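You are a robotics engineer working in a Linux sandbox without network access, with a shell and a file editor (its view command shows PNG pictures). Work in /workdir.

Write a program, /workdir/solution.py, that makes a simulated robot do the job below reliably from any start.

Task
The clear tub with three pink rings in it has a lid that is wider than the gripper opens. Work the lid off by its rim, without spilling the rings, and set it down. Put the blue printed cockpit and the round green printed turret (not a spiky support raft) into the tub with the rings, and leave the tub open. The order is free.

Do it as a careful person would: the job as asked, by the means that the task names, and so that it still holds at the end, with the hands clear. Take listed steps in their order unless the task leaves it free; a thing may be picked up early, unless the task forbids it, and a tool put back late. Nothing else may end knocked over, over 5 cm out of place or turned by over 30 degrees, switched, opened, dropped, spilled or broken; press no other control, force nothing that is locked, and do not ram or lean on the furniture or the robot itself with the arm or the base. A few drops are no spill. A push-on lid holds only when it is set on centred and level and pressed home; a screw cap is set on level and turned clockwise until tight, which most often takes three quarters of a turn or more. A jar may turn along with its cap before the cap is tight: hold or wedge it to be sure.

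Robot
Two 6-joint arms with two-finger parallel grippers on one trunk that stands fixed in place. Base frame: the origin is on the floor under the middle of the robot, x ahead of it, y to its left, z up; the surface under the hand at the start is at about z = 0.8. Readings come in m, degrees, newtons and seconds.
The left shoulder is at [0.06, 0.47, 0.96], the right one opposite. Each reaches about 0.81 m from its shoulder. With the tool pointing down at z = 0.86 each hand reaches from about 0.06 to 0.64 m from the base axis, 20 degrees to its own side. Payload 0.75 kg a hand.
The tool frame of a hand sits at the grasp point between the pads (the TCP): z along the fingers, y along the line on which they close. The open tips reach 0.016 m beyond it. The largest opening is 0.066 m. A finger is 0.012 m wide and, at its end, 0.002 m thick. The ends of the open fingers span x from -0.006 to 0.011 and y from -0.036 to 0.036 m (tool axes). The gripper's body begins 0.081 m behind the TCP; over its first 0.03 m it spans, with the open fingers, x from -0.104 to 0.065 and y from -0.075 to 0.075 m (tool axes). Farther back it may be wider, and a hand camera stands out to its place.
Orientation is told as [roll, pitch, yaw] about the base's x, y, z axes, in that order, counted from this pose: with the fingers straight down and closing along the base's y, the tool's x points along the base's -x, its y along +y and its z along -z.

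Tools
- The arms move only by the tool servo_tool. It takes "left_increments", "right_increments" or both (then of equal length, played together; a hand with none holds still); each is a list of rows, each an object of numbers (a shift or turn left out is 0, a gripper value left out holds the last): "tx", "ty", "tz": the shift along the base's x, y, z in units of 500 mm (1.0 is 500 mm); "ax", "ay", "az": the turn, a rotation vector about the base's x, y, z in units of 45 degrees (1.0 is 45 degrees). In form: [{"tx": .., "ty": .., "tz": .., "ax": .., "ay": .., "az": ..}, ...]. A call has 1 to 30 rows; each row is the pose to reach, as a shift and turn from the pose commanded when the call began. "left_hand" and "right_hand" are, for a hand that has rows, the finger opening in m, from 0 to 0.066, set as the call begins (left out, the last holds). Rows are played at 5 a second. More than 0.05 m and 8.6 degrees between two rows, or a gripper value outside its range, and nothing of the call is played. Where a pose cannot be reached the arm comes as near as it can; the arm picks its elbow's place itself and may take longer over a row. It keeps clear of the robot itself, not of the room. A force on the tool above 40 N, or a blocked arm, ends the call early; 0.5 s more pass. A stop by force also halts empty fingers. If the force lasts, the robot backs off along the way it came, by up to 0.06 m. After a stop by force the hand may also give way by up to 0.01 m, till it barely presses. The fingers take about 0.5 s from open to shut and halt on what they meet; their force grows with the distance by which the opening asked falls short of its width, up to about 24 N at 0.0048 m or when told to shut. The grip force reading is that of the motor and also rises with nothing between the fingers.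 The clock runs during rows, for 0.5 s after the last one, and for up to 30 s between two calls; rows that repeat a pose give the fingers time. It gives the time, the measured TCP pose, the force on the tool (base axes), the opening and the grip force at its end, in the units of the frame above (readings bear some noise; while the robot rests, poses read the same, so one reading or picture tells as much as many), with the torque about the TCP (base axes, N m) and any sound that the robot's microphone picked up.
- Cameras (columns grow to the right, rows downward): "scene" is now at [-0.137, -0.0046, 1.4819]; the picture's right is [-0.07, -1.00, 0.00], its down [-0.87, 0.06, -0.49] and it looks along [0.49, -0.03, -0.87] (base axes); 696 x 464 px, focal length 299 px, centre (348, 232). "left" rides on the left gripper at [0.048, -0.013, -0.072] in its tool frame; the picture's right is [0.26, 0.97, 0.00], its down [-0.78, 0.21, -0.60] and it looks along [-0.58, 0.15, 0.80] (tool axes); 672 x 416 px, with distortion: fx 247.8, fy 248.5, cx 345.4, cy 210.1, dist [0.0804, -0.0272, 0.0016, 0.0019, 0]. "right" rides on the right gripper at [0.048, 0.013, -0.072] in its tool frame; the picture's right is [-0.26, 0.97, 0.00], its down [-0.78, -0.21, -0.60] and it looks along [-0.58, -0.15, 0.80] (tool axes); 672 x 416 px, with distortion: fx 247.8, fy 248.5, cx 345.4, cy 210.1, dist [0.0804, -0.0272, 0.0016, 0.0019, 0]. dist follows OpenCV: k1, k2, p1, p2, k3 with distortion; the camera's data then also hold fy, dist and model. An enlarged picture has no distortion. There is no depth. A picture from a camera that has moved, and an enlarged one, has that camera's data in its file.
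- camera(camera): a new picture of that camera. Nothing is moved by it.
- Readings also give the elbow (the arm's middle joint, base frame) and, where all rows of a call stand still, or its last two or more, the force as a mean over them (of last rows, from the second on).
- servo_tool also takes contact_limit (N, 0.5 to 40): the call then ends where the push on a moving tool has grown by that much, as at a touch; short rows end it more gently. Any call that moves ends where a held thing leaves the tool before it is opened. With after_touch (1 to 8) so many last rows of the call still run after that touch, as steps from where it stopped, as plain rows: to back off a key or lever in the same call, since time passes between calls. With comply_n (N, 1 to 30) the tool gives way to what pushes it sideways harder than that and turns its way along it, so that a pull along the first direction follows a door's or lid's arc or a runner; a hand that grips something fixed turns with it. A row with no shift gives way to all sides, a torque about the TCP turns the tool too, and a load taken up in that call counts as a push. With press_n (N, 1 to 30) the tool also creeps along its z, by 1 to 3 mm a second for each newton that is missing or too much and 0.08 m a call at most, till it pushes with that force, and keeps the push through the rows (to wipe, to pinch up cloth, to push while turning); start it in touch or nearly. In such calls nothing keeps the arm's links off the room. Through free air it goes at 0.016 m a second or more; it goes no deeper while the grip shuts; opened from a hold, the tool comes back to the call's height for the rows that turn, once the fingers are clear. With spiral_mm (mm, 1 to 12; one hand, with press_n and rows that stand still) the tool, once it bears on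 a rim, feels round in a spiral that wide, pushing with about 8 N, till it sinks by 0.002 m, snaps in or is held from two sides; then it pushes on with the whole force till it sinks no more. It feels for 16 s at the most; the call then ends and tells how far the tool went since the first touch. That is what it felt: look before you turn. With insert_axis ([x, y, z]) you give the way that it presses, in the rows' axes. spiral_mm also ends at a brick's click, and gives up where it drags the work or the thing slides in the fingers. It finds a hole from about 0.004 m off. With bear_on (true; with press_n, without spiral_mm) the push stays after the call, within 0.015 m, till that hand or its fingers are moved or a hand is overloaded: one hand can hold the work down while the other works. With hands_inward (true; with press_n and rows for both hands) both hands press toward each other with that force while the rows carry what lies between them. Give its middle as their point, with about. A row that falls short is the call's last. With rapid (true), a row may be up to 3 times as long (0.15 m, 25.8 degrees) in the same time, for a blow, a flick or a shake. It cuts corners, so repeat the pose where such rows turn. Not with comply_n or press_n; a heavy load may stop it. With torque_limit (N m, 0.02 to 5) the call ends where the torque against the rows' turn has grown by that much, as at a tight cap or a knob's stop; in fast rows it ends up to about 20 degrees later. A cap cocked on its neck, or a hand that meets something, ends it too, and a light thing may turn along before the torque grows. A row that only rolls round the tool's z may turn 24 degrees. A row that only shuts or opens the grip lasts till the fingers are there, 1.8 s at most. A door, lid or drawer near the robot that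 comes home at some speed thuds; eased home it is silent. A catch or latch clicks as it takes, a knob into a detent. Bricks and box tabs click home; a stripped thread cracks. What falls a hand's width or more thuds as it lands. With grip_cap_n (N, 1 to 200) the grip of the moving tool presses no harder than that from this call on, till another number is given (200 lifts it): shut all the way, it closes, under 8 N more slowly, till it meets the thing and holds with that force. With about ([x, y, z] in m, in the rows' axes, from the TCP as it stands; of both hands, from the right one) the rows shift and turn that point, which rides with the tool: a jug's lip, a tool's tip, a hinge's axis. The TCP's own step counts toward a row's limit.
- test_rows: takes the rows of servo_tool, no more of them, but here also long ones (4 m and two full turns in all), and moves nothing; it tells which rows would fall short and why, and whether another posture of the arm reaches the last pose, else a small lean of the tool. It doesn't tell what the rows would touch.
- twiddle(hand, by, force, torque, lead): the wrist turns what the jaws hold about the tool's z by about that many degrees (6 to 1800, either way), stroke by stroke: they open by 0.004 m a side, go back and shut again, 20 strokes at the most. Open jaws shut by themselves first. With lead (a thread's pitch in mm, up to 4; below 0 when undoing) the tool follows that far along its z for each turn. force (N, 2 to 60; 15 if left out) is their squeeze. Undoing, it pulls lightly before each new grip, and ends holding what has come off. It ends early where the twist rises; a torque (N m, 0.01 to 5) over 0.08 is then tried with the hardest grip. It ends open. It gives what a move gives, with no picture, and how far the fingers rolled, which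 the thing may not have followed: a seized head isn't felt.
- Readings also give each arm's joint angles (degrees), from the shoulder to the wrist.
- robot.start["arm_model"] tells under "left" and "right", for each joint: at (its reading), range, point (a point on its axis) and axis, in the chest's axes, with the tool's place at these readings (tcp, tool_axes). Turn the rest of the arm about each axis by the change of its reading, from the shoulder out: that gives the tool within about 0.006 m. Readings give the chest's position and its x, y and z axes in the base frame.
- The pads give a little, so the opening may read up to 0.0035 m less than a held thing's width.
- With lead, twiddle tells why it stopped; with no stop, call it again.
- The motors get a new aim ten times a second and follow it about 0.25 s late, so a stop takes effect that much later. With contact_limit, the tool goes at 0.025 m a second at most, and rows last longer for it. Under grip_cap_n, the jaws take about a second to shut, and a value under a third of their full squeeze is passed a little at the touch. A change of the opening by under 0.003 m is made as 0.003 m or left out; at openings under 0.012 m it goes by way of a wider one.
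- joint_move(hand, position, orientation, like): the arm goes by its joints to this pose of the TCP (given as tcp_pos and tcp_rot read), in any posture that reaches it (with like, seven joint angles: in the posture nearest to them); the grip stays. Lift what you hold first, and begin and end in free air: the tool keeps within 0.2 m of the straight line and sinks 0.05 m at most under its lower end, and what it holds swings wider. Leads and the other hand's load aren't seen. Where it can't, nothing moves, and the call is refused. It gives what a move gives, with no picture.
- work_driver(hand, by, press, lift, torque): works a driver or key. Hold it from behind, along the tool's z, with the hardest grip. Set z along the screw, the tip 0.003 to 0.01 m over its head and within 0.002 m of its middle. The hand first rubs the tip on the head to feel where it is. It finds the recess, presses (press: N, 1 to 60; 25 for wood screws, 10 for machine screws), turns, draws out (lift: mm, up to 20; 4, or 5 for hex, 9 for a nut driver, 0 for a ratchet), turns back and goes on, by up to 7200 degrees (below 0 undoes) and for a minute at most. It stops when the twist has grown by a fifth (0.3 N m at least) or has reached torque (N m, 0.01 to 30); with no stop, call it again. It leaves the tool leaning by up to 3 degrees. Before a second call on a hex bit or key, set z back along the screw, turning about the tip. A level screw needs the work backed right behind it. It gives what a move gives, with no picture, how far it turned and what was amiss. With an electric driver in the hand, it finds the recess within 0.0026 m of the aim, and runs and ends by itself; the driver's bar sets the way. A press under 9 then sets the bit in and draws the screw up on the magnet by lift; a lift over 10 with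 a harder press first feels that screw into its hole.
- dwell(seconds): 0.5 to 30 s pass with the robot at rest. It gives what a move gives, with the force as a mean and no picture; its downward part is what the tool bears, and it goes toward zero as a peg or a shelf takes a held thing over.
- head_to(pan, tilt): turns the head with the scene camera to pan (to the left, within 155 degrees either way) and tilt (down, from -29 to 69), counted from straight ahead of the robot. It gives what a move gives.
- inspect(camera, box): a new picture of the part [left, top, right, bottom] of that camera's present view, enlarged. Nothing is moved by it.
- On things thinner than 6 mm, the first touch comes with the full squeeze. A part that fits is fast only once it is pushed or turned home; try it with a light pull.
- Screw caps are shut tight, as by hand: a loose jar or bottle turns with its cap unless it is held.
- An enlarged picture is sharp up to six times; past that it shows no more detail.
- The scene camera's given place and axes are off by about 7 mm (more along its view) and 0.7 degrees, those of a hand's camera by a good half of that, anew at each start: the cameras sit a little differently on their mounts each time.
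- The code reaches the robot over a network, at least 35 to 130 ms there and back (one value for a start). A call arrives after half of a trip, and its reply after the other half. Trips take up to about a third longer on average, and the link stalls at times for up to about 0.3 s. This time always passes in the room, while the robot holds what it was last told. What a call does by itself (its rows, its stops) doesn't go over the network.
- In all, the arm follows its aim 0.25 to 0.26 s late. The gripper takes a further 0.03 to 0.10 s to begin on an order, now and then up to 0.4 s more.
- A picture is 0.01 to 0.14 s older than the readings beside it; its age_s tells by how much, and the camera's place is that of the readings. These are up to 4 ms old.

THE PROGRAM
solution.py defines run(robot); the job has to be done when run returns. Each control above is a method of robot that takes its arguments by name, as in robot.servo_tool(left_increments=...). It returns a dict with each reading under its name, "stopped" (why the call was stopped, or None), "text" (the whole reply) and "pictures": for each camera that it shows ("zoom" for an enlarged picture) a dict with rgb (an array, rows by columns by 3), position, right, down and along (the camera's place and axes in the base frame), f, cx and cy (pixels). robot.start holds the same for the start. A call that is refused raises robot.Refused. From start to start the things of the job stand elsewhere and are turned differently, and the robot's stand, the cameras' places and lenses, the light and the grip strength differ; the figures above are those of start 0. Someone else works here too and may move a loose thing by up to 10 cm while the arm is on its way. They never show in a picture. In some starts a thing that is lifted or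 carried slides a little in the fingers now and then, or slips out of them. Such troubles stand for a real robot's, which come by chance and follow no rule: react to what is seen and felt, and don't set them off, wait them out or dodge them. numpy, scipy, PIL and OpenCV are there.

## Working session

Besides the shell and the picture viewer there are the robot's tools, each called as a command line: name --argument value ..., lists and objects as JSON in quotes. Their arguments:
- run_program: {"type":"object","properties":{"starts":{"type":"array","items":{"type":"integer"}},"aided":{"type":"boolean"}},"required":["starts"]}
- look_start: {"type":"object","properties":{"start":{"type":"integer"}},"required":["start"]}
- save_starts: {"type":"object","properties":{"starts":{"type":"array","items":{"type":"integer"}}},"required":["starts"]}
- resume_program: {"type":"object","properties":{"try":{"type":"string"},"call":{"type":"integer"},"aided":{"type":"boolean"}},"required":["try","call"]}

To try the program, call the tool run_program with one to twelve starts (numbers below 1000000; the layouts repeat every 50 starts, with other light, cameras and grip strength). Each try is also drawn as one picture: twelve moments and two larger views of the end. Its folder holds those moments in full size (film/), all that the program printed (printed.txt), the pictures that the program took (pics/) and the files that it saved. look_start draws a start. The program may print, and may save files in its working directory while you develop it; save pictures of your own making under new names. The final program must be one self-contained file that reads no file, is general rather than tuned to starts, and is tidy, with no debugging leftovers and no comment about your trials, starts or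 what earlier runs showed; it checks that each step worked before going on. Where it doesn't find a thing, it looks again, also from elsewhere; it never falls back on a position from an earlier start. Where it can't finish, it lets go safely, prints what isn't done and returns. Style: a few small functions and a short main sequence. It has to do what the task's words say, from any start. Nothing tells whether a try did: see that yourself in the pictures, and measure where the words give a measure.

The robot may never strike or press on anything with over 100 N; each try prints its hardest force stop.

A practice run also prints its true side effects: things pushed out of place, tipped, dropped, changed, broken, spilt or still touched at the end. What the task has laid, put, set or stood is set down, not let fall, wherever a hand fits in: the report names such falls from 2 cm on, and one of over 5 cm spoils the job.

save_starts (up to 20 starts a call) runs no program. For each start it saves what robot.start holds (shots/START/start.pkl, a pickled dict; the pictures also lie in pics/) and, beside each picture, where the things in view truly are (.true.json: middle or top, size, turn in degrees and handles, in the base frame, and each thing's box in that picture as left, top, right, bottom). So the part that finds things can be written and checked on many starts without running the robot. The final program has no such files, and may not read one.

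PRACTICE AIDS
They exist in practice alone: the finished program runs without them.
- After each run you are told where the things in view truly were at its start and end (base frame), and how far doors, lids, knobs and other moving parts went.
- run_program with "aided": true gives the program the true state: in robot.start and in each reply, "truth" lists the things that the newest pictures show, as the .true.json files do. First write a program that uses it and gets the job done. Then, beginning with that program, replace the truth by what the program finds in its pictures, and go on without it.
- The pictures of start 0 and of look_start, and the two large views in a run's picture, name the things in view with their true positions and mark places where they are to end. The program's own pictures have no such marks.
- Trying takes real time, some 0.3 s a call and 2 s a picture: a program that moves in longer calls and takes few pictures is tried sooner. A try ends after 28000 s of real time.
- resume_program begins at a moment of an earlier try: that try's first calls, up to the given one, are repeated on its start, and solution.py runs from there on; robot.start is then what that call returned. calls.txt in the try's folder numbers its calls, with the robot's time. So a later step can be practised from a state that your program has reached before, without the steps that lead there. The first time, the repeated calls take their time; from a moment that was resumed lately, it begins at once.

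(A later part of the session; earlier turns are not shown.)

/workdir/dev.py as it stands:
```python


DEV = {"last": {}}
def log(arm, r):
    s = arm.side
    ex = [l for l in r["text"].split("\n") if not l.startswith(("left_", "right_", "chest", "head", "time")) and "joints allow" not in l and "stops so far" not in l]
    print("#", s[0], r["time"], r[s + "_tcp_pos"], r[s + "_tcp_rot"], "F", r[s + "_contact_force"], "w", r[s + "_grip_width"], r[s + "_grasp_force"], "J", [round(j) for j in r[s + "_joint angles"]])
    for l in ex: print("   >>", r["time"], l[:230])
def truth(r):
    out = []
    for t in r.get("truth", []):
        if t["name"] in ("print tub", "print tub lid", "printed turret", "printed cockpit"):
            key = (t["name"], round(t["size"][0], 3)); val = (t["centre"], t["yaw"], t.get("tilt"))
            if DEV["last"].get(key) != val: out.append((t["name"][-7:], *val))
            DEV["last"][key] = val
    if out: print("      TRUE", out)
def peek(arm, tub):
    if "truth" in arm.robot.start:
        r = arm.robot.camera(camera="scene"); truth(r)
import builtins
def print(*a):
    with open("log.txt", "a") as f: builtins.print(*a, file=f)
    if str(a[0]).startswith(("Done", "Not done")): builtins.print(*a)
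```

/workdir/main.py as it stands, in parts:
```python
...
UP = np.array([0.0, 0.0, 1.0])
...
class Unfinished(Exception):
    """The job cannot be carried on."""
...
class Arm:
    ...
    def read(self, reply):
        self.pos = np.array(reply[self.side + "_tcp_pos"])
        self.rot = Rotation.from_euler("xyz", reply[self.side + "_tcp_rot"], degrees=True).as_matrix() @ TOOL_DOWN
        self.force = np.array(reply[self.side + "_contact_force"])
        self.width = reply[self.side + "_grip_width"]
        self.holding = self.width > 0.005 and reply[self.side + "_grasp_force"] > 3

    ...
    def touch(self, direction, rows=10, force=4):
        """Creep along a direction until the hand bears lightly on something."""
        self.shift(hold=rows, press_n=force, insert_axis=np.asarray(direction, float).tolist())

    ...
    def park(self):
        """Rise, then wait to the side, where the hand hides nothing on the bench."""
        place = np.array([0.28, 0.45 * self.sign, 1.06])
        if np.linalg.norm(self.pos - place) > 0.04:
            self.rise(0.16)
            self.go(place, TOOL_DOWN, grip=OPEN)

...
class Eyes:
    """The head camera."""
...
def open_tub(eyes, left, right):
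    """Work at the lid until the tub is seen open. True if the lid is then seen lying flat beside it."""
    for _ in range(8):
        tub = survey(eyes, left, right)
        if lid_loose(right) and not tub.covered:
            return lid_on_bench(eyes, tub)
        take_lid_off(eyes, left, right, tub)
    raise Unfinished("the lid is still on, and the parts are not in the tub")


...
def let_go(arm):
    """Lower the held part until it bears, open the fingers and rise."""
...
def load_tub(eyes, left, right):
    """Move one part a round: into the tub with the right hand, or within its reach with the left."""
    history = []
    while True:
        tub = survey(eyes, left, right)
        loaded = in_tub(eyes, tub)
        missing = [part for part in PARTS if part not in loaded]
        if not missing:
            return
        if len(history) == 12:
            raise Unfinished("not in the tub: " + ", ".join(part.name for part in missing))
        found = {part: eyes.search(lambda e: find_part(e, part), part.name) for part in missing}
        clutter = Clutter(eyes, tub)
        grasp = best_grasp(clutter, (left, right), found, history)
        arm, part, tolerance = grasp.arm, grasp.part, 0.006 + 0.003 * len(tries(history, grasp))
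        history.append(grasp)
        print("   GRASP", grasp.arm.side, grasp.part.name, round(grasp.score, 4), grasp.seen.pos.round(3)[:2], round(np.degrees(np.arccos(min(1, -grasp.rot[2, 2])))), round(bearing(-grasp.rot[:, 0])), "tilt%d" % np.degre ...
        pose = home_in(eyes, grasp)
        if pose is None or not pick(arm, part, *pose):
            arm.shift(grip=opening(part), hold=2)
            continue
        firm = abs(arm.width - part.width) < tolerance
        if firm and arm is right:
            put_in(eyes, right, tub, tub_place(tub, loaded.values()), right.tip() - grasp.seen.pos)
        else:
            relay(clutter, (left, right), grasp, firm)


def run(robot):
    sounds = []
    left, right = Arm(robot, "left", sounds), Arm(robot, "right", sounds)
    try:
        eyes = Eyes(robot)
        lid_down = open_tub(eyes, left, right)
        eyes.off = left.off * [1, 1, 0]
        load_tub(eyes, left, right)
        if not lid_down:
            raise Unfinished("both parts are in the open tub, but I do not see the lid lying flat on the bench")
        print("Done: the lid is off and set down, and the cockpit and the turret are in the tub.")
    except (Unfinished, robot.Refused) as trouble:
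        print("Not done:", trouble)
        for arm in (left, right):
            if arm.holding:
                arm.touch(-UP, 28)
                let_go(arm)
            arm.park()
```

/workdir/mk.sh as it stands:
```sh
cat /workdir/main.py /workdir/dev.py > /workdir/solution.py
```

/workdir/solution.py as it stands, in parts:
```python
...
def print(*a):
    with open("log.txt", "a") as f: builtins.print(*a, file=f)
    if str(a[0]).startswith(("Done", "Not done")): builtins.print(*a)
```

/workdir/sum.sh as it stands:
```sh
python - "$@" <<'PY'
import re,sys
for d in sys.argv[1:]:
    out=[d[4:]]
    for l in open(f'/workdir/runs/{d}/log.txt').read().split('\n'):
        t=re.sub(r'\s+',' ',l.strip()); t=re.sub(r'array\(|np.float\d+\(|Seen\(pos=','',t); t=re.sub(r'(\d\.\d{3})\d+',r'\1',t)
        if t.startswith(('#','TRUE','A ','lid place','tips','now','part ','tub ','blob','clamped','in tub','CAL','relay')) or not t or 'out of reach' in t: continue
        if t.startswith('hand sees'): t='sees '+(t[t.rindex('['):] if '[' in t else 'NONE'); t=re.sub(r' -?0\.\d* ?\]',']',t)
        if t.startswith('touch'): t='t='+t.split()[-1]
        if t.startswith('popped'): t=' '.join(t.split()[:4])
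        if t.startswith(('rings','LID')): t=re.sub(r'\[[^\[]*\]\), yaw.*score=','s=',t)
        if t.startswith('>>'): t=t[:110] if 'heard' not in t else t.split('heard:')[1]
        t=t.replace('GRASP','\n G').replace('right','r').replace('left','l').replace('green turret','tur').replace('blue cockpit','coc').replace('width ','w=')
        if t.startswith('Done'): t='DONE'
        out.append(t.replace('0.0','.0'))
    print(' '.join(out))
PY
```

run_program --starts '[20,21,22,23,24,25,26,27,28,29]'

```text
start 20: the program ran to its end; ended at 311 s after 254 calls; force stops 0; side effects: none; picture: runs/041_start20/film.png
truly, at the start (base frame, m): print tub middle [0.38, -0.1, 0.836], turned -90.0 degrees; printed cockpit middle [0.401, 0.162, 0.812], turned -174.0 degrees; printed turret middle [0.338, 0.171, 0.814], turned -83.0 degrees; print tub lid middle [0.38, -0.1, 0.87], turned -90.0 degrees; printed collar middle [0.343, -0.153, 0.825], turned -91.0 degrees; printed collar middle [0.343, -0.101, 0.825], turned -91.0 degrees; printed collar middle [0.344, -0.049, 0.825], turned -91.0 degrees; support raft middle [0.535, 0.205, 0.81], turned -110.0 degrees; turret print middle [0.64, 0.132, 0.921], turned -90.0 degrees; cockpit print middle [0.64, 0.07, 0.918], turned -90.0 degrees; loaded build plate middle [0.64, 0.1, 0.856], turned -90.0 degrees; support raft middle [0.535, -0.325, 0.812], turned -50.0 degrees; printed hull middle [0.6, -0.23, 0.815], turned -90.0 degrees; plastic scraper middle [0.598, -0.059, 0.803], turned -15.0 degrees; printed cockpit middle [0.62, 0.31, 0.814], turned -70.0 degrees; steel parts tray middle [0.62, 0.35, 0.81], turned -88.0 degrees
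truly, at the end (base frame, m): print tub middle [0.383, -0.102, 0.836], turned -89.0 degrees; printed cockpit middle [0.406, -0.08, 0.815], turned -92.0 degrees; printed turret middle [0.415, -0.135, 0.817], turned -109.0 degrees; print tub lid middle [0.386, -0.35, 0.805], turned -88.0 degrees; masking tape middle [0.54, -0.475, 0.809], turned -90.0 degrees; support raft middle [0.535, -0.325, 0.812], turned -50.0 degrees; printed collar middle [0.347, -0.155, 0.825], turned -90.0 degrees; sponge middle [0.56, -0.56, 0.816]; printed collar middle [0.347, -0.103, 0.825], turned -90.0 degrees; beaker middle [0.64, -0.4, 0.845], turned -90.0 degrees; printed collar middle [0.57, 0.66, 0.813], turned -50.0 degrees; support raft middle [0.535, 0.205, 0.81], turned -110.0 degrees; steel parts tray middle [0.62, 0.35, 0.81], turned -88.0 degrees
truly, parts that move: kitchen scale tare button slides from 0 (shut) to 2 (open) mm: -0 at the start, -0 to -0 on the way, -0 at the end; stirrer knob turns from 0 (shut) to 180 (open) degrees: 0 at the start, 0 to 0 on the way, 0 at the end
Done: the lid is off and set down, and the cockpit and the turret are in the tub.

start 21: the program ran to its end; ended at 315 s after 258 calls; force stops 0; side effects: none; picture: runs/041_start21/film.png
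truly, at the start (base frame, m): print tub middle [0.43, -0.2, 0.836], turned -90.0 degrees; printed cockpit middle [0.315, 0.108, 0.812], turned -64.0 degrees; printed turret middle [0.424, 0.058, 0.814], turned 117.0 degrees; print tub lid middle [0.43, -0.2, 0.87], turned -90.0 degrees; printed collar middle [0.393, -0.201, 0.825], turned -91.0 degrees; printed collar middle [0.393, -0.253, 0.825], turned -91.0 degrees; printed collar middle [0.394, -0.149, 0.825], turned -91.0 degrees; plastic scraper middle [0.648, -0.159, 0.803], turned -15.0 degrees; support raft middle [0.585, 0.105, 0.81], turned -110.0 degrees; printed hull middle [0.65, -0.33, 0.815], turned -90.0 degrees; cockpit print middle [0.69, -0.03, 0.918], turned -90.0 degrees; support raft middle [0.585, -0.425, 0.812], turned -50.0 degrees; loaded build plate middle [0.69, 0.0, 0.856], turned -90.0 degrees; turret print middle [0.69, 0.032, 0.921], turned -90.0 degrees
truly, at the end (base frame, m): print tub middle [0.424, -0.199, 0.836], turned -87.0 degrees; printed cockpit middle [0.448, -0.177, 0.815], turned -80.0 degrees; printed turret middle [0.451, -0.235, 0.817], turned 135.0 degrees; print tub lid middle [0.442, -0.453, 0.805], turned -87.0 degrees; printed collar middle [0.389, -0.255, 0.825], turned -87.0 degrees; printed collar middle [0.387, -0.203, 0.825], turned -87.0 degrees; support raft middle [0.585, -0.425, 0.812], turned -50.0 degrees; printed collar middle [0.384, -0.151, 0.825], turned -87.0 degrees; masking tape middle [0.59, -0.575, 0.809], turned -90.0 degrees; printed collar middle [0.62, 0.56, 0.813], turned -50.0 degrees
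truly, parts that move: kitchen scale tare button slides from 0 (shut) to 2 (open) mm: -0 at the start, -0 to -0 on the way, -0 at the end; stirrer knob turns from 0 (shut) to 180 (open) degrees: 0 at the start, 0 to 0 on the way, 0 at the end
Done: the lid is off and set down, and the cockpit and the turret are in the tub.

start 22: the program ran to its end; ended at 300 s after 242 calls; force stops 0; side effects: none; picture: runs/041_start22/film.png
truly, at the start (base frame, m): print tub middle [0.33, -0.2, 0.836], turned -90.0 degrees; printed cockpit middle [0.376, 0.179, 0.812], turned 105.0 degrees; printed turret middle [0.299, -0.027, 0.814], turned -51.0 degrees; print tub lid middle [0.33, -0.2, 0.87], turned -90.0 degrees; printed collar middle [0.293, -0.253, 0.825], turned -91.0 degrees; printed collar middle [0.293, -0.201, 0.825], turned -91.0 degrees; printed collar middle [0.294, -0.149, 0.825], turned -91.0 degrees; support raft middle [0.485, 0.105, 0.81], turned -110.0 degrees; turret print middle [0.59, 0.032, 0.921], turned -90.0 degrees; cockpit print middle [0.59, -0.03, 0.918], turned -90.0 degrees; loaded build plate middle [0.59, 0.0, 0.856], turned -90.0 degrees; printed hull middle [0.55, -0.33, 0.815], turned -90.0 degrees; plastic scraper middle [0.548, -0.159, 0.803], turned -15.0 degrees; support raft middle [0.485, -0.425, 0.812], turned -50.0 degrees; printed cockpit middle [0.57, 0.21, 0.814], turned -70.0 degrees; sanding block middle [0.654, -0.22, 0.815], turned -90.0 degrees
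truly, at the end (base frame, m): print tub middle [0.328, -0.199, 0.836], turned -91.0 degrees; printed cockpit middle [0.334, -0.168, 0.815], turned -88.0 degrees; printed turret middle [0.348, -0.226, 0.817], turned -110.0 degrees; print tub lid middle [0.332, -0.453, 0.805], turned -92.0 degrees; printed collar middle [0.29, -0.254, 0.825], turned -91.0 degrees; support raft middle [0.485, -0.425, 0.812], turned -50.0 degrees; printed collar middle [0.292, -0.202, 0.825], turned -92.0 degrees; masking tape middle [0.49, -0.575, 0.809], turned -90.0 degrees; printed collar middle [0.52, 0.56, 0.813], turned -50.0 degrees; printed collar middle [0.293, -0.15, 0.825], turned -92.0 degrees; beaker middle [0.59, -0.5, 0.845], turned -90.0 degrees; printed hull middle [0.55, -0.33, 0.815], turned -90.0 degrees; sponge middle [0.51, -0.66, 0.816]; support raft middle [0.61, 0.4, 0.808], turned -25.0 degrees; curing chamber door middle [0.694, 0.546, 0.948], turned to 0.0 degrees (shut 0.0, open 115.0)
truly, parts that move: curing chamber door turns from 0 (shut) to 115 (open) degrees: 0 at the start, 0 to 0 on the way, 0 at the end; kitchen scale tare button slides from 0 (shut) to 2 (open) mm: -0 at the start, -0 to -0 on the way, -0 at the end; stirrer knob turns from 0 (shut) to 180 (open) degrees: 0 at the start, 0 to 0 on the way, 0 at the end
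Done: the lid is off and set down, and the cockpit and the turret are in the tub.

start 23: the program ran to its end; ended at 288 s after 218 calls; force stops 0; side effects: none; picture: runs/041_start23/film.png
truly, at the start (base frame, m): print tub middle [0.38, -0.15, 0.836], turned -90.0 degrees; printed cockpit middle [0.368, 0.236, 0.812], turned 77.0 degrees; printed turret middle [0.342, 0.096, 0.814], turned -11.0 degrees; print tub lid middle [0.38, -0.15, 0.87], turned -90.0 degrees; printed collar middle [0.344, -0.099, 0.825], turned -91.0 degrees; printed collar middle [0.343, -0.151, 0.825], turned -91.0 degrees; printed collar middle [0.343, -0.203, 0.825], turned -91.0 degrees; support raft middle [0.535, 0.155, 0.81], turned -110.0 degrees; turret print middle [0.64, 0.082, 0.921], turned -90.0 degrees; cockpit print middle [0.64, 0.02, 0.918], turned -90.0 degrees; loaded build plate middle [0.64, 0.05, 0.856], turned -90.0 degrees; plastic scraper middle [0.598, -0.109, 0.803], turned -15.0 degrees
truly, at the end (base frame, m): print tub middle [0.383, -0.15, 0.836], turned -88.0 degrees; printed cockpit middle [0.401, -0.125, 0.815], turned 89.0 degrees; printed turret middle [0.403, -0.174, 0.817], turned -72.0 degrees; print tub lid middle [0.388, -0.401, 0.805], turned -89.0 degrees; printed collar middle [0.347, -0.205, 0.825], turned -89.0 degrees; support raft middle [0.535, -0.375, 0.812], turned -50.0 degrees; masking tape middle [0.54, -0.525, 0.809], turned -90.0 degrees; printed collar middle [0.347, -0.153, 0.825], turned -89.0 degrees; sponge middle [0.56, -0.61, 0.816]; printed collar middle [0.57, 0.61, 0.813], turned -50.0 degrees; beaker middle [0.64, -0.45, 0.845], turned -90.0 degrees; printed collar middle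 [0.346, -0.101, 0.825], turned -89.0 degrees; printed hull middle [0.6, -0.28, 0.815], turned -90.0 degrees
truly, parts that move: kitchen scale tare button slides from 0 (shut) to 2 (open) mm: -0 at the start, -0 to -0 on the way, -0 at the end; stirrer knob turns from 0 (shut) to 180 (open) degrees: 0 at the start, 0 to 0 on the way, 0 at the end
Done: the lid is off and set down, and the cockpit and the turret are in the tub.

start 24: the program ran to its end; ended at 287 s after 231 calls; force stops 0; side effects: none; picture: runs/041_start24/film.png
truly, at the start (base frame, m): print tub middle [0.38, -0.2, 0.836], turned -90.0 degrees; printed cockpit middle [0.386, 0.035, 0.812], turned -99.0 degrees; printed turret middle [0.517, -0.073, 0.814], turned 149.0 degrees; printed collar middle [0.344, -0.149, 0.825], turned -91.0 degrees; print tub lid middle [0.38, -0.2, 0.87], turned -90.0 degrees; support raft middle [0.535, -0.425, 0.812], turned -50.0 degrees; printed collar middle [0.343, -0.253, 0.825], turned -91.0 degrees; printed collar middle [0.343, -0.201, 0.825], turned -91.0 degrees; printed hull middle [0.6, -0.33, 0.815], turned -90.0 degrees; beaker middle [0.64, -0.5, 0.845], turned -90.0 degrees; masking tape middle [0.54, -0.575, 0.809], turned -90.0 degrees; support raft middle [0.535, 0.105, 0.81], turned -110.0 degrees; turret print middle [0.64, 0.032, 0.921], turned -90.0 degrees; cockpit print middle [0.64, -0.03, 0.918], turned -90.0 degrees; loaded build plate middle [0.64, 0.0, 0.856], turned -90.0 degrees; sponge middle [0.56, -0.66, 0.816]
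truly, at the end (base frame, m): print tub middle [0.377, -0.202, 0.836], turned -90.0 degrees; printed cockpit middle [0.398, -0.233, 0.815], turned -92.0 degrees; printed turret middle [0.392, -0.167, 0.817], turned 75.0 degrees; print tub lid middle [0.381, -0.449, 0.805], turned -90.0 degrees; printed collar middle [0.339, -0.255, 0.825], turned -92.0 degrees; printed collar middle [0.34, -0.203, 0.825], turned -91.0 degrees; support raft middle [0.535, -0.425, 0.812], turned -50.0 degrees; printed collar middle [0.341, -0.15, 0.825], turned -91.0 degrees; masking tape middle [0.54, -0.575, 0.809], turned -90.0 degrees; printed collar middle [0.57, 0.56, 0.813], turned -50.0 degrees; printed hull middle [0.6, -0.33, 0.815], turned -90.0 degrees; beaker middle [0.64, -0.5, 0.845], turned -90.0 degrees; sponge middle [0.56, -0.66, 0.816]
truly, parts that move: kitchen scale tare button slides from 0 (shut) to 2 (open) mm: -0 at the start, -0 to -0 on the way, -0 at the end; stirrer knob turns from 0 (shut) to 180 (open) degrees: 0 at the start, 0 to 0 on the way, 0 at the end
Done: the lid is off and set down, and the cockpit and the turret are in the tub.

start 25: the program ran to its end; ended at 348 s after 265 calls; force stops 0; side effects: none; picture: runs/041_start25/film.png
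truly, at the start (base frame, m): print tub middle [0.43, -0.2, 0.836], turned -90.0 degrees; printed cockpit middle [0.329, 0.085, 0.812], turned 61.0 degrees; printed turret middle [0.468, 0.072, 0.814], turned -110.0 degrees; print tub lid middle [0.43, -0.2, 0.87], turned -90.0 degrees; printed collar middle [0.393, -0.201, 0.825], turned -91.0 degrees; printed collar middle [0.393, -0.253, 0.825], turned -91.0 degrees; printed collar middle [0.394, -0.149, 0.825], turned -91.0 degrees; plastic scraper middle [0.648, -0.16, 0.803], turned -15.0 degrees; support raft middle [0.585, 0.105, 0.81], turned -110.0 degrees; support raft middle [0.585, -0.425, 0.812], turned -50.0 degrees; printed hull middle [0.65, -0.33, 0.815], turned -90.0 degrees; cockpit print middle [0.69, -0.03, 0.918], turned -90.0 degrees; loaded build plate middle [0.69, 0.0, 0.856], turned -90.0 degrees; turret print middle [0.69, 0.032, 0.921], turned -90.0 degrees
truly, at the end (base frame, m): print tub middle [0.422, -0.216, 0.836], turned -90.0 degrees; printed cockpit middle [0.448, -0.188, 0.815], turned 91.0 degrees; printed turret middle [0.447, -0.24, 0.817], turned -99.0 degrees; print tub lid middle [0.432, -0.449, 0.805], turned -90.0 degrees; printed collar middle [0.384, -0.265, 0.825], turned -92.0 degrees; printed collar middle [0.385, -0.213, 0.825], turned -93.0 degrees; printed collar middle [0.388, -0.162, 0.825], turned -92.0 degrees; support raft middle [0.585, -0.425, 0.812], turned -50.0 degrees; masking tape middle [0.59, -0.575, 0.809], turned -90.0 degrees; printed collar middle [0.62, 0.56, 0.813], turned -50.0 degrees
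truly, parts that move: kitchen scale tare button slides from 0 (shut) to 2 (open) mm: -0 at the start, -0 to -0 on the way, -0 at the end; stirrer knob turns from 0 (shut) to 180 (open) degrees: 0 at the start, 0 to 0 on the way, 0 at the end
Done: the lid is off and set down, and the cockpit and the turret are in the tub.

start 26: the program ran to its end; ended at 285 s after 229 calls; force stops 0; side effects: none; picture: runs/041_start26/film.png
truly, at the start (base frame, m): print tub middle [0.38, -0.2, 0.836], turned -90.0 degrees; printed cockpit middle [0.466, 0.147, 0.812], turned 5.0 degrees; printed turret middle [0.556, 0.018, 0.814], turned -99.0 degrees; print tub lid middle [0.38, -0.2, 0.87], turned -90.0 degrees; printed collar middle [0.344, -0.149, 0.825], turned -91.0 degrees; printed collar middle [0.343, -0.201, 0.825], turned -91.0 degrees; printed collar middle [0.343, -0.253, 0.825], turned -91.0 degrees; support raft middle [0.535, 0.105, 0.81], turned -110.0 degrees; turret print middle [0.64, 0.032, 0.921], turned -90.0 degrees; cockpit print middle [0.64, -0.03, 0.918], turned -90.0 degrees; loaded build plate middle [0.64, 0.0, 0.856], turned -90.0 degrees; plastic scraper middle [0.598, -0.16, 0.803], turned -15.0 degrees
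truly, at the end (base frame, m): print tub middle [0.378, -0.198, 0.836], turned -91.0 degrees; printed cockpit middle [0.397, -0.229, 0.815], turned -91.0 degrees; printed turret middle [0.402, -0.166, 0.817], turned -145.0 degrees; print tub lid middle [0.377, -0.447, 0.805], turned -92.0 degrees; printed collar middle [0.339, -0.251, 0.825], turned -93.0 degrees; printed collar middle [0.342, -0.199, 0.825], turned -92.0 degrees; support raft middle [0.535, -0.425, 0.812], turned -50.0 degrees; masking tape middle [0.54, -0.575, 0.809], turned -90.0 degrees; printed collar middle [0.344, -0.147, 0.825], turned -92.0 degrees; printed collar middle [0.57, 0.56, 0.813], turned -50.0 degrees; printed hull middle [0.6, -0.33, 0.815], turned -90.0 degrees; beaker middle [0.64, -0.5, 0.845], turned -90.0 degrees; sponge middle [0.56, -0.66, 0.816]
truly, parts that move: kitchen scale tare button slides from 0 (shut) to 2 (open) mm: -0 at the start, -0 to -0 on the way, -0 at the end; stirrer knob turns from 0 (shut) to 180 (open) degrees: 0 at the start, 0 to 0 on the way, 0 at the end
Done: the lid is off and set down, and the cockpit and the turret are in the tub.

start 27: the program ran to its end; ended at 285 s after 229 calls; force stops 0; side effects: none; picture: runs/041_start27/film.png
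truly, at the start (base frame, m): print tub middle [0.33, -0.15, 0.836], turned -90.0 degrees; printed cockpit middle [0.332, 0.21, 0.812], turned -60.0 degrees; printed turret middle [0.481, 0.021, 0.814], turned -1.0 degrees; print tub lid middle [0.33, -0.15, 0.87], turned -90.0 degrees; printed collar middle [0.293, -0.151, 0.825], turned -91.0 degrees; printed collar middle [0.294, -0.099, 0.825], turned -91.0 degrees; printed collar middle [0.293, -0.203, 0.825], turned -91.0 degrees; support raft middle [0.485, 0.155, 0.81], turned -110.0 degrees; turret print middle [0.59, 0.082, 0.921], turned -90.0 degrees; cockpit print middle [0.59, 0.02, 0.918], turned -90.0 degrees; loaded build plate middle [0.59, 0.05, 0.856], turned -90.0 degrees; printed cockpit middle [0.57, 0.26, 0.814], turned -70.0 degrees; steel parts tray middle [0.57, 0.3, 0.81], turned -88.0 degrees; plastic scraper middle [0.548, -0.109, 0.803], turned -15.0 degrees; printed hull middle [0.55, -0.28, 0.815], turned -90.0 degrees; support raft middle [0.485, -0.375, 0.812], turned -50.0 degrees
truly, at the end (base frame, m): print tub middle [0.325, -0.153, 0.836], turned -90.0 degrees; printed cockpit middle [0.356, -0.171, 0.815], turned -93.0 degrees; printed turret middle [0.352, -0.12, 0.817], turned -2.0 degrees; print tub lid middle [0.346, -0.391, 0.805], turned -89.0 degrees; support raft middle [0.485, -0.375, 0.812], turned -50.0 degrees; masking tape middle [0.49, -0.525, 0.809], turned -90.0 degrees; printed collar middle [0.288, -0.206, 0.825], turned -91.0 degrees; sponge middle [0.51, -0.61, 0.816]; beaker middle [0.59, -0.45, 0.845], turned -90.0 degrees; printed collar middle [0.289, -0.154, 0.825], turned -91.0 degrees; printed collar middle [0.52, 0.61, 0.813], turned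 -50.0 degrees; printed hull middle [0.55, -0.28, 0.815], turned -90.0 degrees; support raft middle [0.61, 0.45, 0.808], turned -25.0 degrees; steel parts tray middle [0.57, 0.3, 0.81], turned -88.0 degrees; printed collar middle [0.29, -0.101, 0.825], turned -91.0 degrees; printed cockpit middle [0.57, 0.26, 0.814], turned -70.0 degrees
truly, parts that move: kitchen scale tare button slides from 0 (shut) to 2 (open) mm: -0 at the start, -0 to -0 on the way, -0 at the end; stirrer knob turns from 0 (shut) to 180 (open) degrees: 0 at the start, 0 to 0 on the way, 0 at the end
Done: the lid is off and set down, and the cockpit and the turret are in the tub.

start 28: the program ran to its end; ended at 322 s after 266 calls; force stops 0; side effects: none; picture: runs/041_start28/film.png
truly, at the start (base frame, m): print tub middle [0.43, -0.2, 0.836], turned -90.0 degrees; printed cockpit middle [0.569, 0.021, 0.812], turned 41.0 degrees; printed turret middle [0.528, 0.134, 0.814], turned 95.0 degrees; print tub lid middle [0.43, -0.2, 0.87], turned -90.0 degrees; printed collar middle [0.393, -0.253, 0.825], turned -91.0 degrees; printed collar middle [0.393, -0.201, 0.825], turned -91.0 degrees; printed collar middle [0.394, -0.149, 0.825], turned -91.0 degrees; support raft middle [0.585, -0.425, 0.812], turned -50.0 degrees; printed hull middle [0.65, -0.33, 0.815], turned -90.0 degrees; support raft middle [0.585, 0.105, 0.81], turned -110.0 degrees; plastic scraper middle [0.648, -0.159, 0.803], turned -15.0 degrees; cockpit print middle [0.69, -0.03, 0.918], turned -90.0 degrees; masking tape middle [0.59, -0.575, 0.809], turned -90.0 degrees; turret print middle [0.69, 0.032, 0.921], turned -90.0 degrees; beaker middle [0.69, -0.5, 0.845], turned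 -90.0 degrees
truly, at the end (base frame, m): print tub middle [0.423, -0.213, 0.836], turned -91.0 degrees; printed cockpit middle [0.45, -0.191, 0.815], turned 91.0 degrees; printed turret middle [0.449, -0.242, 0.817], turned 53.0 degrees; print tub lid middle [0.424, -0.449, 0.805], turned -90.0 degrees; printed collar middle [0.385, -0.262, 0.825], turned -90.0 degrees; printed collar middle [0.387, -0.21, 0.825], turned -91.0 degrees; printed collar middle [0.389, -0.157, 0.825], turned -91.0 degrees; support raft middle [0.585, -0.425, 0.812], turned -50.0 degrees; masking tape middle [0.59, -0.575, 0.809], turned -90.0 degrees
truly, parts that move: kitchen scale tare button slides from 0 (shut) to 2 (open) mm: -0 at the start, -0 to -0 on the way, -0 at the end; stirrer knob turns from 0 (shut) to 180 (open) degrees: 0 at the start, 0 to 0 on the way, 0 at the end
Done: the lid is off and set down, and the cockpit and the turret are in the tub.

start 29: the program ran to its end; ended at 352 s after 263 calls; force stops 0; side effects: none; picture: runs/041_start29/film.png
truly, at the start (base frame, m): print tub middle [0.38, -0.15, 0.836], turned -90.0 degrees; printed cockpit middle [0.461, 0.003, 0.812], turned 128.0 degrees; printed turret middle [0.46, 0.125, 0.814], turned 31.0 degrees; print tub lid middle [0.38, -0.15, 0.87], turned -90.0 degrees; printed collar middle [0.344, -0.099, 0.825], turned -91.0 degrees; printed collar middle [0.343, -0.203, 0.825], turned -91.0 degrees; printed collar middle [0.343, -0.151, 0.825], turned -91.0 degrees; support raft middle [0.535, 0.155, 0.81], turned -110.0 degrees; turret print middle [0.64, 0.082, 0.921], turned -90.0 degrees; cockpit print middle [0.64, 0.02, 0.918], turned -90.0 degrees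; loaded build plate middle [0.64, 0.05, 0.856], turned -90.0 degrees; support raft middle [0.535, -0.375, 0.812], turned -50.0 degrees; printed hull middle [0.6, -0.28, 0.815], turned -90.0 degrees; plastic scraper middle [0.598, -0.11, 0.803], turned -15.0 degrees
truly, at the end (base frame, m): print tub middle [0.374, -0.149, 0.836], turned -90.0 degrees; printed cockpit middle [0.397, -0.121, 0.815], turned 95.0 degrees; printed turret middle [0.388, -0.178, 0.817], turned -130.0 degrees; print tub lid middle [0.378, -0.4, 0.805], turned -90.0 degrees; printed collar middle [0.336, -0.204, 0.825], turned -91.0 degrees; support raft middle [0.535, -0.375, 0.812], turned -50.0 degrees; masking tape middle [0.54, -0.525, 0.809], turned -90.0 degrees; printed collar middle [0.337, -0.152, 0.825], turned -91.0 degrees; sponge middle [0.56, -0.61, 0.816]; printed collar middle [0.57, 0.61, 0.813], turned -50.0 degrees; beaker middle [0.64, -0.45, 0.845], turned -90.0 degrees; printed collar middle [0.338, -0.1, 0.825], turned -91.0 degrees; printed hull middle [0.6, -0.28, 0.815], turned -90.0 degrees
truly, parts that move: kitchen scale tare button slides from 0 (shut) to 2 (open) mm: -0 at the start, -0 to -0 on the way, -0 at the end; stirrer knob turns from 0 (shut) to 180 (open) degrees: 0 at the start, 0 to 0 on the way, 0 at the end
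Done: the lid is off and set down, and the cockpit and the turret are in the tub.
```

```bash
cd /workdir; ./sum.sh $(ls runs | grep ^041)
```

```text
start20  pop popped True toe 4.5 rings [-.003 .005] LID 0.333 [-.004 .008 0. ] 2.0 
 G l tur .019 [0.338 0.169] 0 -17 tilt0 head [0. 0.] sees [-.001 -.003] sees [-.000 .000] t=-.000 miss -.001 .001 w=.036 put l -.001 
 G l coc .019 [0.401 0.159] 0 -88 tilt0 head [-0. 0.] sees [-.001 .000] sees [-.001 .001] t=-.0 miss -.002 .000 w=.031 put l .000 
 G r tur .005 [0.292 .042] 0 -39 tilt0 head [0. 0.] sees [ .007 -.007] sees [-.001 .001] t=-.000 miss .002 .001 w=.036 over tub 0.27 [.001 .001] put r .003 
 G r coc -.013 [0.367 .066] 12 -66 tilt11 head [-.006 .009] sees [ .008 -.004] sees [-.001 .001] t=-.001 miss -.002 .004 w=.03 over tub 0.29 [0. 0.] put r .012 DONE
start21  pop popped True toe 4.5 rings [-.003 .004] LID 0.435 [.005 .002 0. ] 3.0 
 G l tur .019 [0.426 .057] 0 -48 tilt0 head [-0. -0.] sees [-.006 -.000] sees [.001 .000] t=.000 miss .000 .001 w=.036 put l .000 
 G r tur .017 [0.354 .005] 0 -17 tilt0 head [ 0. -0.] sees [-.007 -.004] sees [ .002 -.000] t=.000 miss .002 .000 w=.036 over tub 0.32 [-.001 .001] put r .004 
 G l coc -.005 [0.314 0.108] 0 6 tilt0 head [0. 0.] sees [-.004 -.002] sees [.001 .000] t=.000 miss .000 .000 w=.035 put l .000 
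 G r coc .016 [0.36 .001] 0 -56 tilt0 head [-0. 0.] sees [-.006 -.002] sees [ .000 -.000] t=.002 miss .000 .003 w=.031 over tub 0.3 [0. .001] put r .005 DONE
start22  pop popped True toe 4.5 rings [-.003 .01 ] LID 0.417 [.006 .007 0. ] -1.5 
 G r tur .02 [ 0.286 -.035] 0 63 tilt0 head None sees [.015 .011] sees [-0. .000] t=.000 miss .002 -.001 w=.036 over tub 0.28 [-.001 .001] put r .002 
 G l coc .019 [0.362 0.172] 0 17 tilt0 head [0. 0.] sees [.016 .004] sees [-.003 -.000] t=-.000 miss -.005 -.001 t=.000 miss -.005 .005 t=.000 miss -.003 .008 t=.000 miss -.005 .005 w=.031 put l -.000 
 G r coc .014 [ 0.287 -.043] 8 119 tilt1 head [-.005 .008] sees [.011 .012] sees [ .000 -.000] t=-.000 miss -.004 -.000 w=.031 over tub 0.26 [0. .001] put r .008 DONE
start23  pop popped True toe 4.5 rings [-.002 .009] LID 0.369 [-.002 .007 0. ] 0.5 
 G r tur .008 [0.34 .089] 20 63 tilt0 head None sees [-.000 .004] sees [ .002 -.000] t=.003 miss .001 -.001 w=.035 over tub 0.31 [0. 0.] put r .009 
 G l coc .019 [0.363 0.228] 0 -9 tilt0 head [ 0. -0.] sees [.004 .009] sees [-.002 -.000] t=.000 miss -.002 -.000 w=.031 put l .000 
 G r coc .014 [0.307 .016] 0 -60 tilt0 head [-.001 .001] sees [-.003 .005] sees [.001 .000] t=.003 miss -.001 .001 w=.031 over tub 0.31 [-.001 0. ] put r .006 DONE
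start24  pop popped True toe 4.5 rings [-.003 .008] LID 0.389 [.001 .011 0. ] .0 
 G l coc .019 [0.393 .035] 0 -10 tilt0 head [0. 0.] sees [-.011 .007] sees [ .001 -.000] t=.000 miss .002 -.000 w=.031 put l -.000 
 G r coc .011 [ 0.314 -.021] 0 -69 tilt0 head [ 0. -0.] sees [-.000 -.001] sees [-.001 .001] t=-.003 miss -.003 -.002 w=.031 over tub 0.27 [0. .001] put r .003 
 G r tur -.007 [ 0.526 -.073] 12 71 tilt-5 head [-.001 0. ] sees [-.008 -.004] sees [-.002 .000] t=-.003 miss .007 .000 t=-.003 miss .000 -.000 w=.036 over tub 0.29 [0. 0.] put r .003 DONE
start25  pop popped True toe 4.5 rings [-.003 .004] LID 0.380 [.004 .011 0. ] 1.0 
 G l tur .016 [0.465 .066] 8 -45 tilt0 head [0. 0.] sees [.000 .01] sees [.000 .000] t=-.000 miss .005 .000 t=-.000 miss -.001 .000 w=.036 put l -.000 
 G r tur .017 [ 0.355 -.004] 0 -32 tilt0 head [0. 0.] sees [-.001 .008] sees [ .000 -.000] t=.001 miss .000 -.000 w=.036 over tub 0.28 [0. 0.] put r .003 
 G l coc .001 [0.325 .078] 0 -27 tilt0 head [0. 0.] sees [.001 .011] sees [-.000 .000] t=-.000 miss -.001 -.000 w=.031 put l -.000 
 G r coc .012 [0.356 .001] 0 -62 tilt0 head [-.001 .001] sees [-.000 .010] sees [.000 .001] t=.001 miss -.001 -.001 w=.031 over tub 0.31 [-.001 .001] put r .003 DONE
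start26  pop popped True toe 4.5 rings [-.004 .008] LID 0.433 [.006 .015 0. ] -2.0 
 G l coc .008 [0.462 0.141] 8 93 tilt-5 head [0. 0.] sees [.004 .010] sees [-.000 -.002] t=-.000 miss -.003 .001 w=.030 put l .006 
 G r coc .007 [ 0.299 -.022] 4 -64 tilt-2 head [-0. 0.] sees [.001 .006] sees [.000 .000] t=.000 miss -.002 .000 w=.031 over tub 0.3 [0. 0.] put r .004 
 G r tur -.029 [0.553 .013] 40 44 tilt0 head [-.003 .003] sees [.003 .004] sees [-.000 -.000] t=.000 miss .014 -.000 t=.000 miss .001 -.000 w=.035 over tub 0.32 [0. 0.] put r .012 DONE
start27  pop popped True toe 4.5 rings [-.004 .005] LID 0.452 [.02 .019 0. ] 2.0 
 G l coc .019 [0.338 0.203] 0 31 tilt0 head [-0. 0.] sees [-.014 -.003] sees [.001 .002] t=.003 miss .000 .001 w=.030 put l .007 
 G r coc .018 [0.284 .025] 0 -64 tilt0 head [0. 0.] sees [-.009 .015] sees [-.000 -0.] t=-.002 miss .002 -.003 w=.030 over tub 0.32 [ 0. -.001] put r .003 
 G r tur -.012 [0.488 .017] 32 4 tilt0 head None sees [-.012 .01] sees [ .001 -.000] t=.000 miss .012 -.002 t=.001 miss -.002 -.001 w=.035 over tub 0.33 [.001 .001] put r .012 DONE
start28  pop popped True toe 4.5 rings [-.004 .005] LID 0.394 [-.001 .006 0. ] .0 
 G l tur .016 [0.53 0.134] 8 -36 tilt0 head [.001 0. ] sees [-.005 .002] sees [ .000 -.000] t=.000 miss .006 .003 t=.000 miss -.001 -.001 w=.036 put l .002 
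 G r tur .019 [ 0.355 -.003] 0 13 tilt0 head [ 0. -0.] sees [-.000 .002] sees [-0. 0.] t=.000 miss .000 .000 w=.036 over tub 0.3 [0. 0.] put r .002 
 G l coc -.025 [0.571 .021] 32 -57 tilt6 head [-.003 -.003] sees [-.010 .008] sees [.000 0.] t=.000 miss .006 .002 t=.000 miss -.002 -.003 w=.030 put l .018 
 G r coc .007 [ 0.348 -.005] 0 -53 tilt0 head [ 0. -0.] sees [.000 .005] sees [-.000 .001] t=-.0 miss -.002 -.000 w=.031 over tub 0.3 [-.001 .001] put r .003 DONE
start29  pop popped True toe 4.5 rings [-.003 .007] LID 0.334 [-.002 .01 0. ] .0 
 G l tur .019 [0.466 0.122] 0 4 tilt0 head [-0. 0.] sees [-.009 .001] sees [ .001 -.000] t=.001 miss .001 .000 w=.036 put l .002 
 G r tur .015 [0.314 .018] 0 92 tilt0 head [-0. 0.] sees [-.004 .005] sees [-.001 -.001] t=.000 miss -.002 .002 w=.036 over tub 0.32 [.001 .001] put r .003 
 G l coc -.009 [ 0.463 -.001] 20 31 tilt-15 head [-0. 0.] sees [-.004 .002] sees [ .000 -.000] t=.002 miss -.003 -.004 t=.002 miss -.000 .000 w=.029 put l .015 
 G r coc .015 [0.32 .018] 0 -62 tilt0 head [ 0. -0.] sees [-.003 .006] sees [-.000 .001] t=.000 miss .000 -.001 w=.031 over tub 0.31 [-.001 0. ] put r .003 DONE
```

View /workdir/runs/041_start28/film.png

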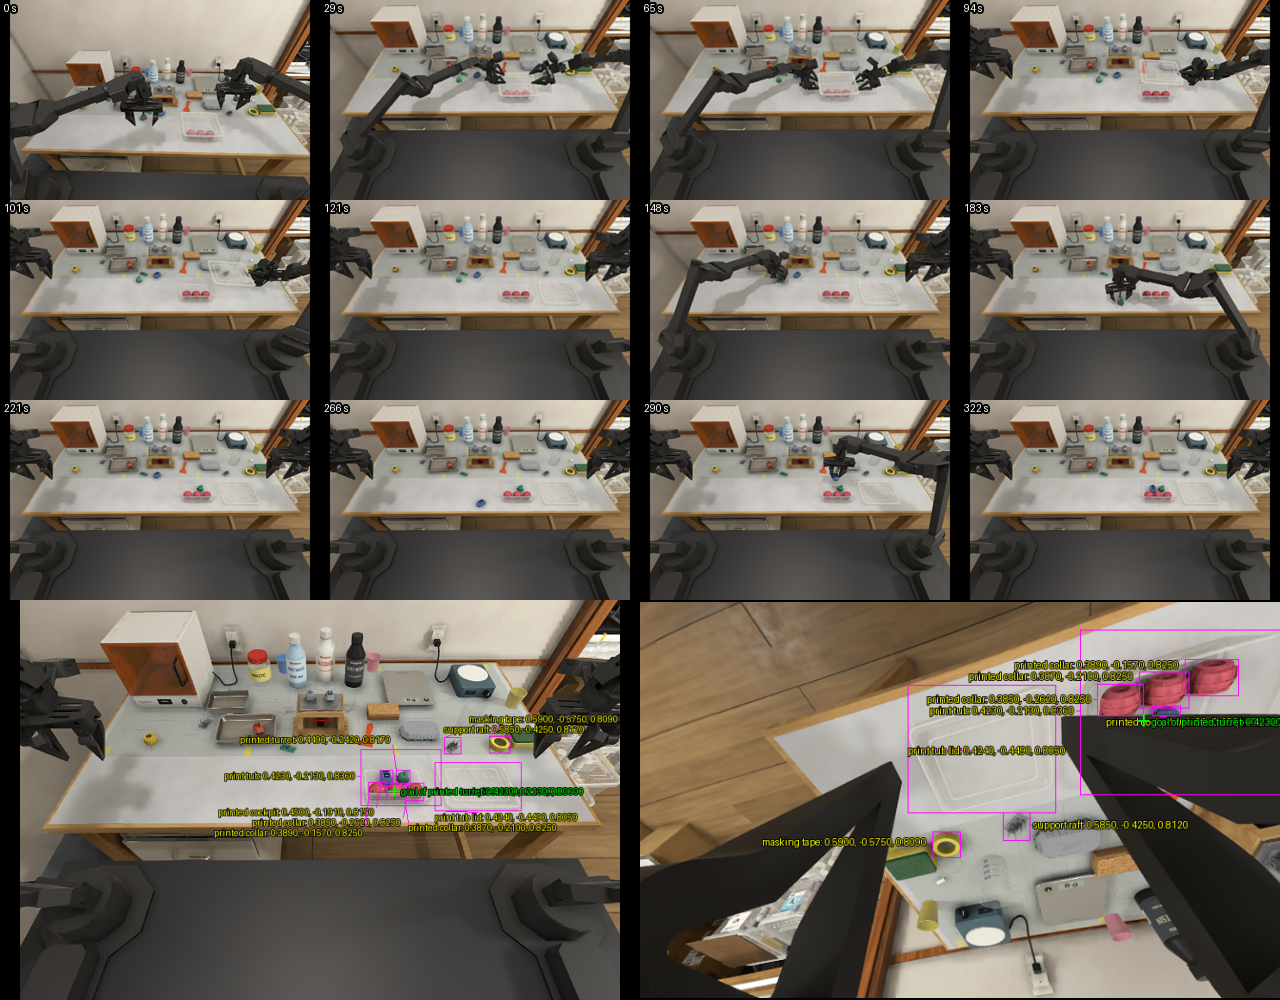

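```bash
cd /workdir; python - <<'E'
s=open('main.py').read()
i=s.index("def run(robot):")
s=s[:i]+'''def give_up(arms):
    """Set down whatever is held and take the hands clear."""
    for arm in arms:
        if arm.holding:
            arm.touch(-UP, 28)
            let_go(arm)
        arm.park()


def run(robot):
    sounds = []
    left, right = Arm(robot, "left", sounds), Arm(robot, "right", sounds)
    undone = ["taking the lid off and setting it down", "putting the cockpit and the turret into the tub"]
    try:
        eyes = Eyes(robot)
        if open_tub(eyes, left, right):
            undone.pop(0)
        eyes.off = left.off * [1, 1, 0]
        load_tub(eyes, left, right)
        undone.pop()
        if undone:
            raise Unfinished("the tub is open, but I do not see the lid lying flat on the bench")
        print("Done: the lid is off and set down, and the cockpit and the turret are in the tub.")
    except (Unfinished, robot.Refused) as trouble:
        print(f"Not done: {'; '.join(undone)} ({trouble}).")
        give_up((left, right))
'''
s=s.replace('raise Unfinished("the lid is still on, and the parts are not in the tub")','raise Unfinished("the lid is still on the tub")')
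s=s.replace('raise Unfinished("not in the tub: " + ", ".join(part.name for part in missing))','raise Unfinished("I cannot get in the " + " or the ".join(part.name for part in missing))')
open('main.py','w').write(s)
E
./mk.sh; python -c "import ast;ast.parse(open('solution.py').read())"; grep -v '#DEV' main.py | awk 'length>120{print NR": "length}'; python -c "
import random
random.seed(5)
print([random.randrange(20,19999)*50+k for k in random.sample(range(30),12)])"
```

```text
250: 129
268: 123
415: 122
560: 121
594: 125
670: 121
671: 122
680: 123
[85969, 257958, 186473, 610111, 769525, 404972, 624827, 891870, 168066, 941300, 409514, 22457]
```

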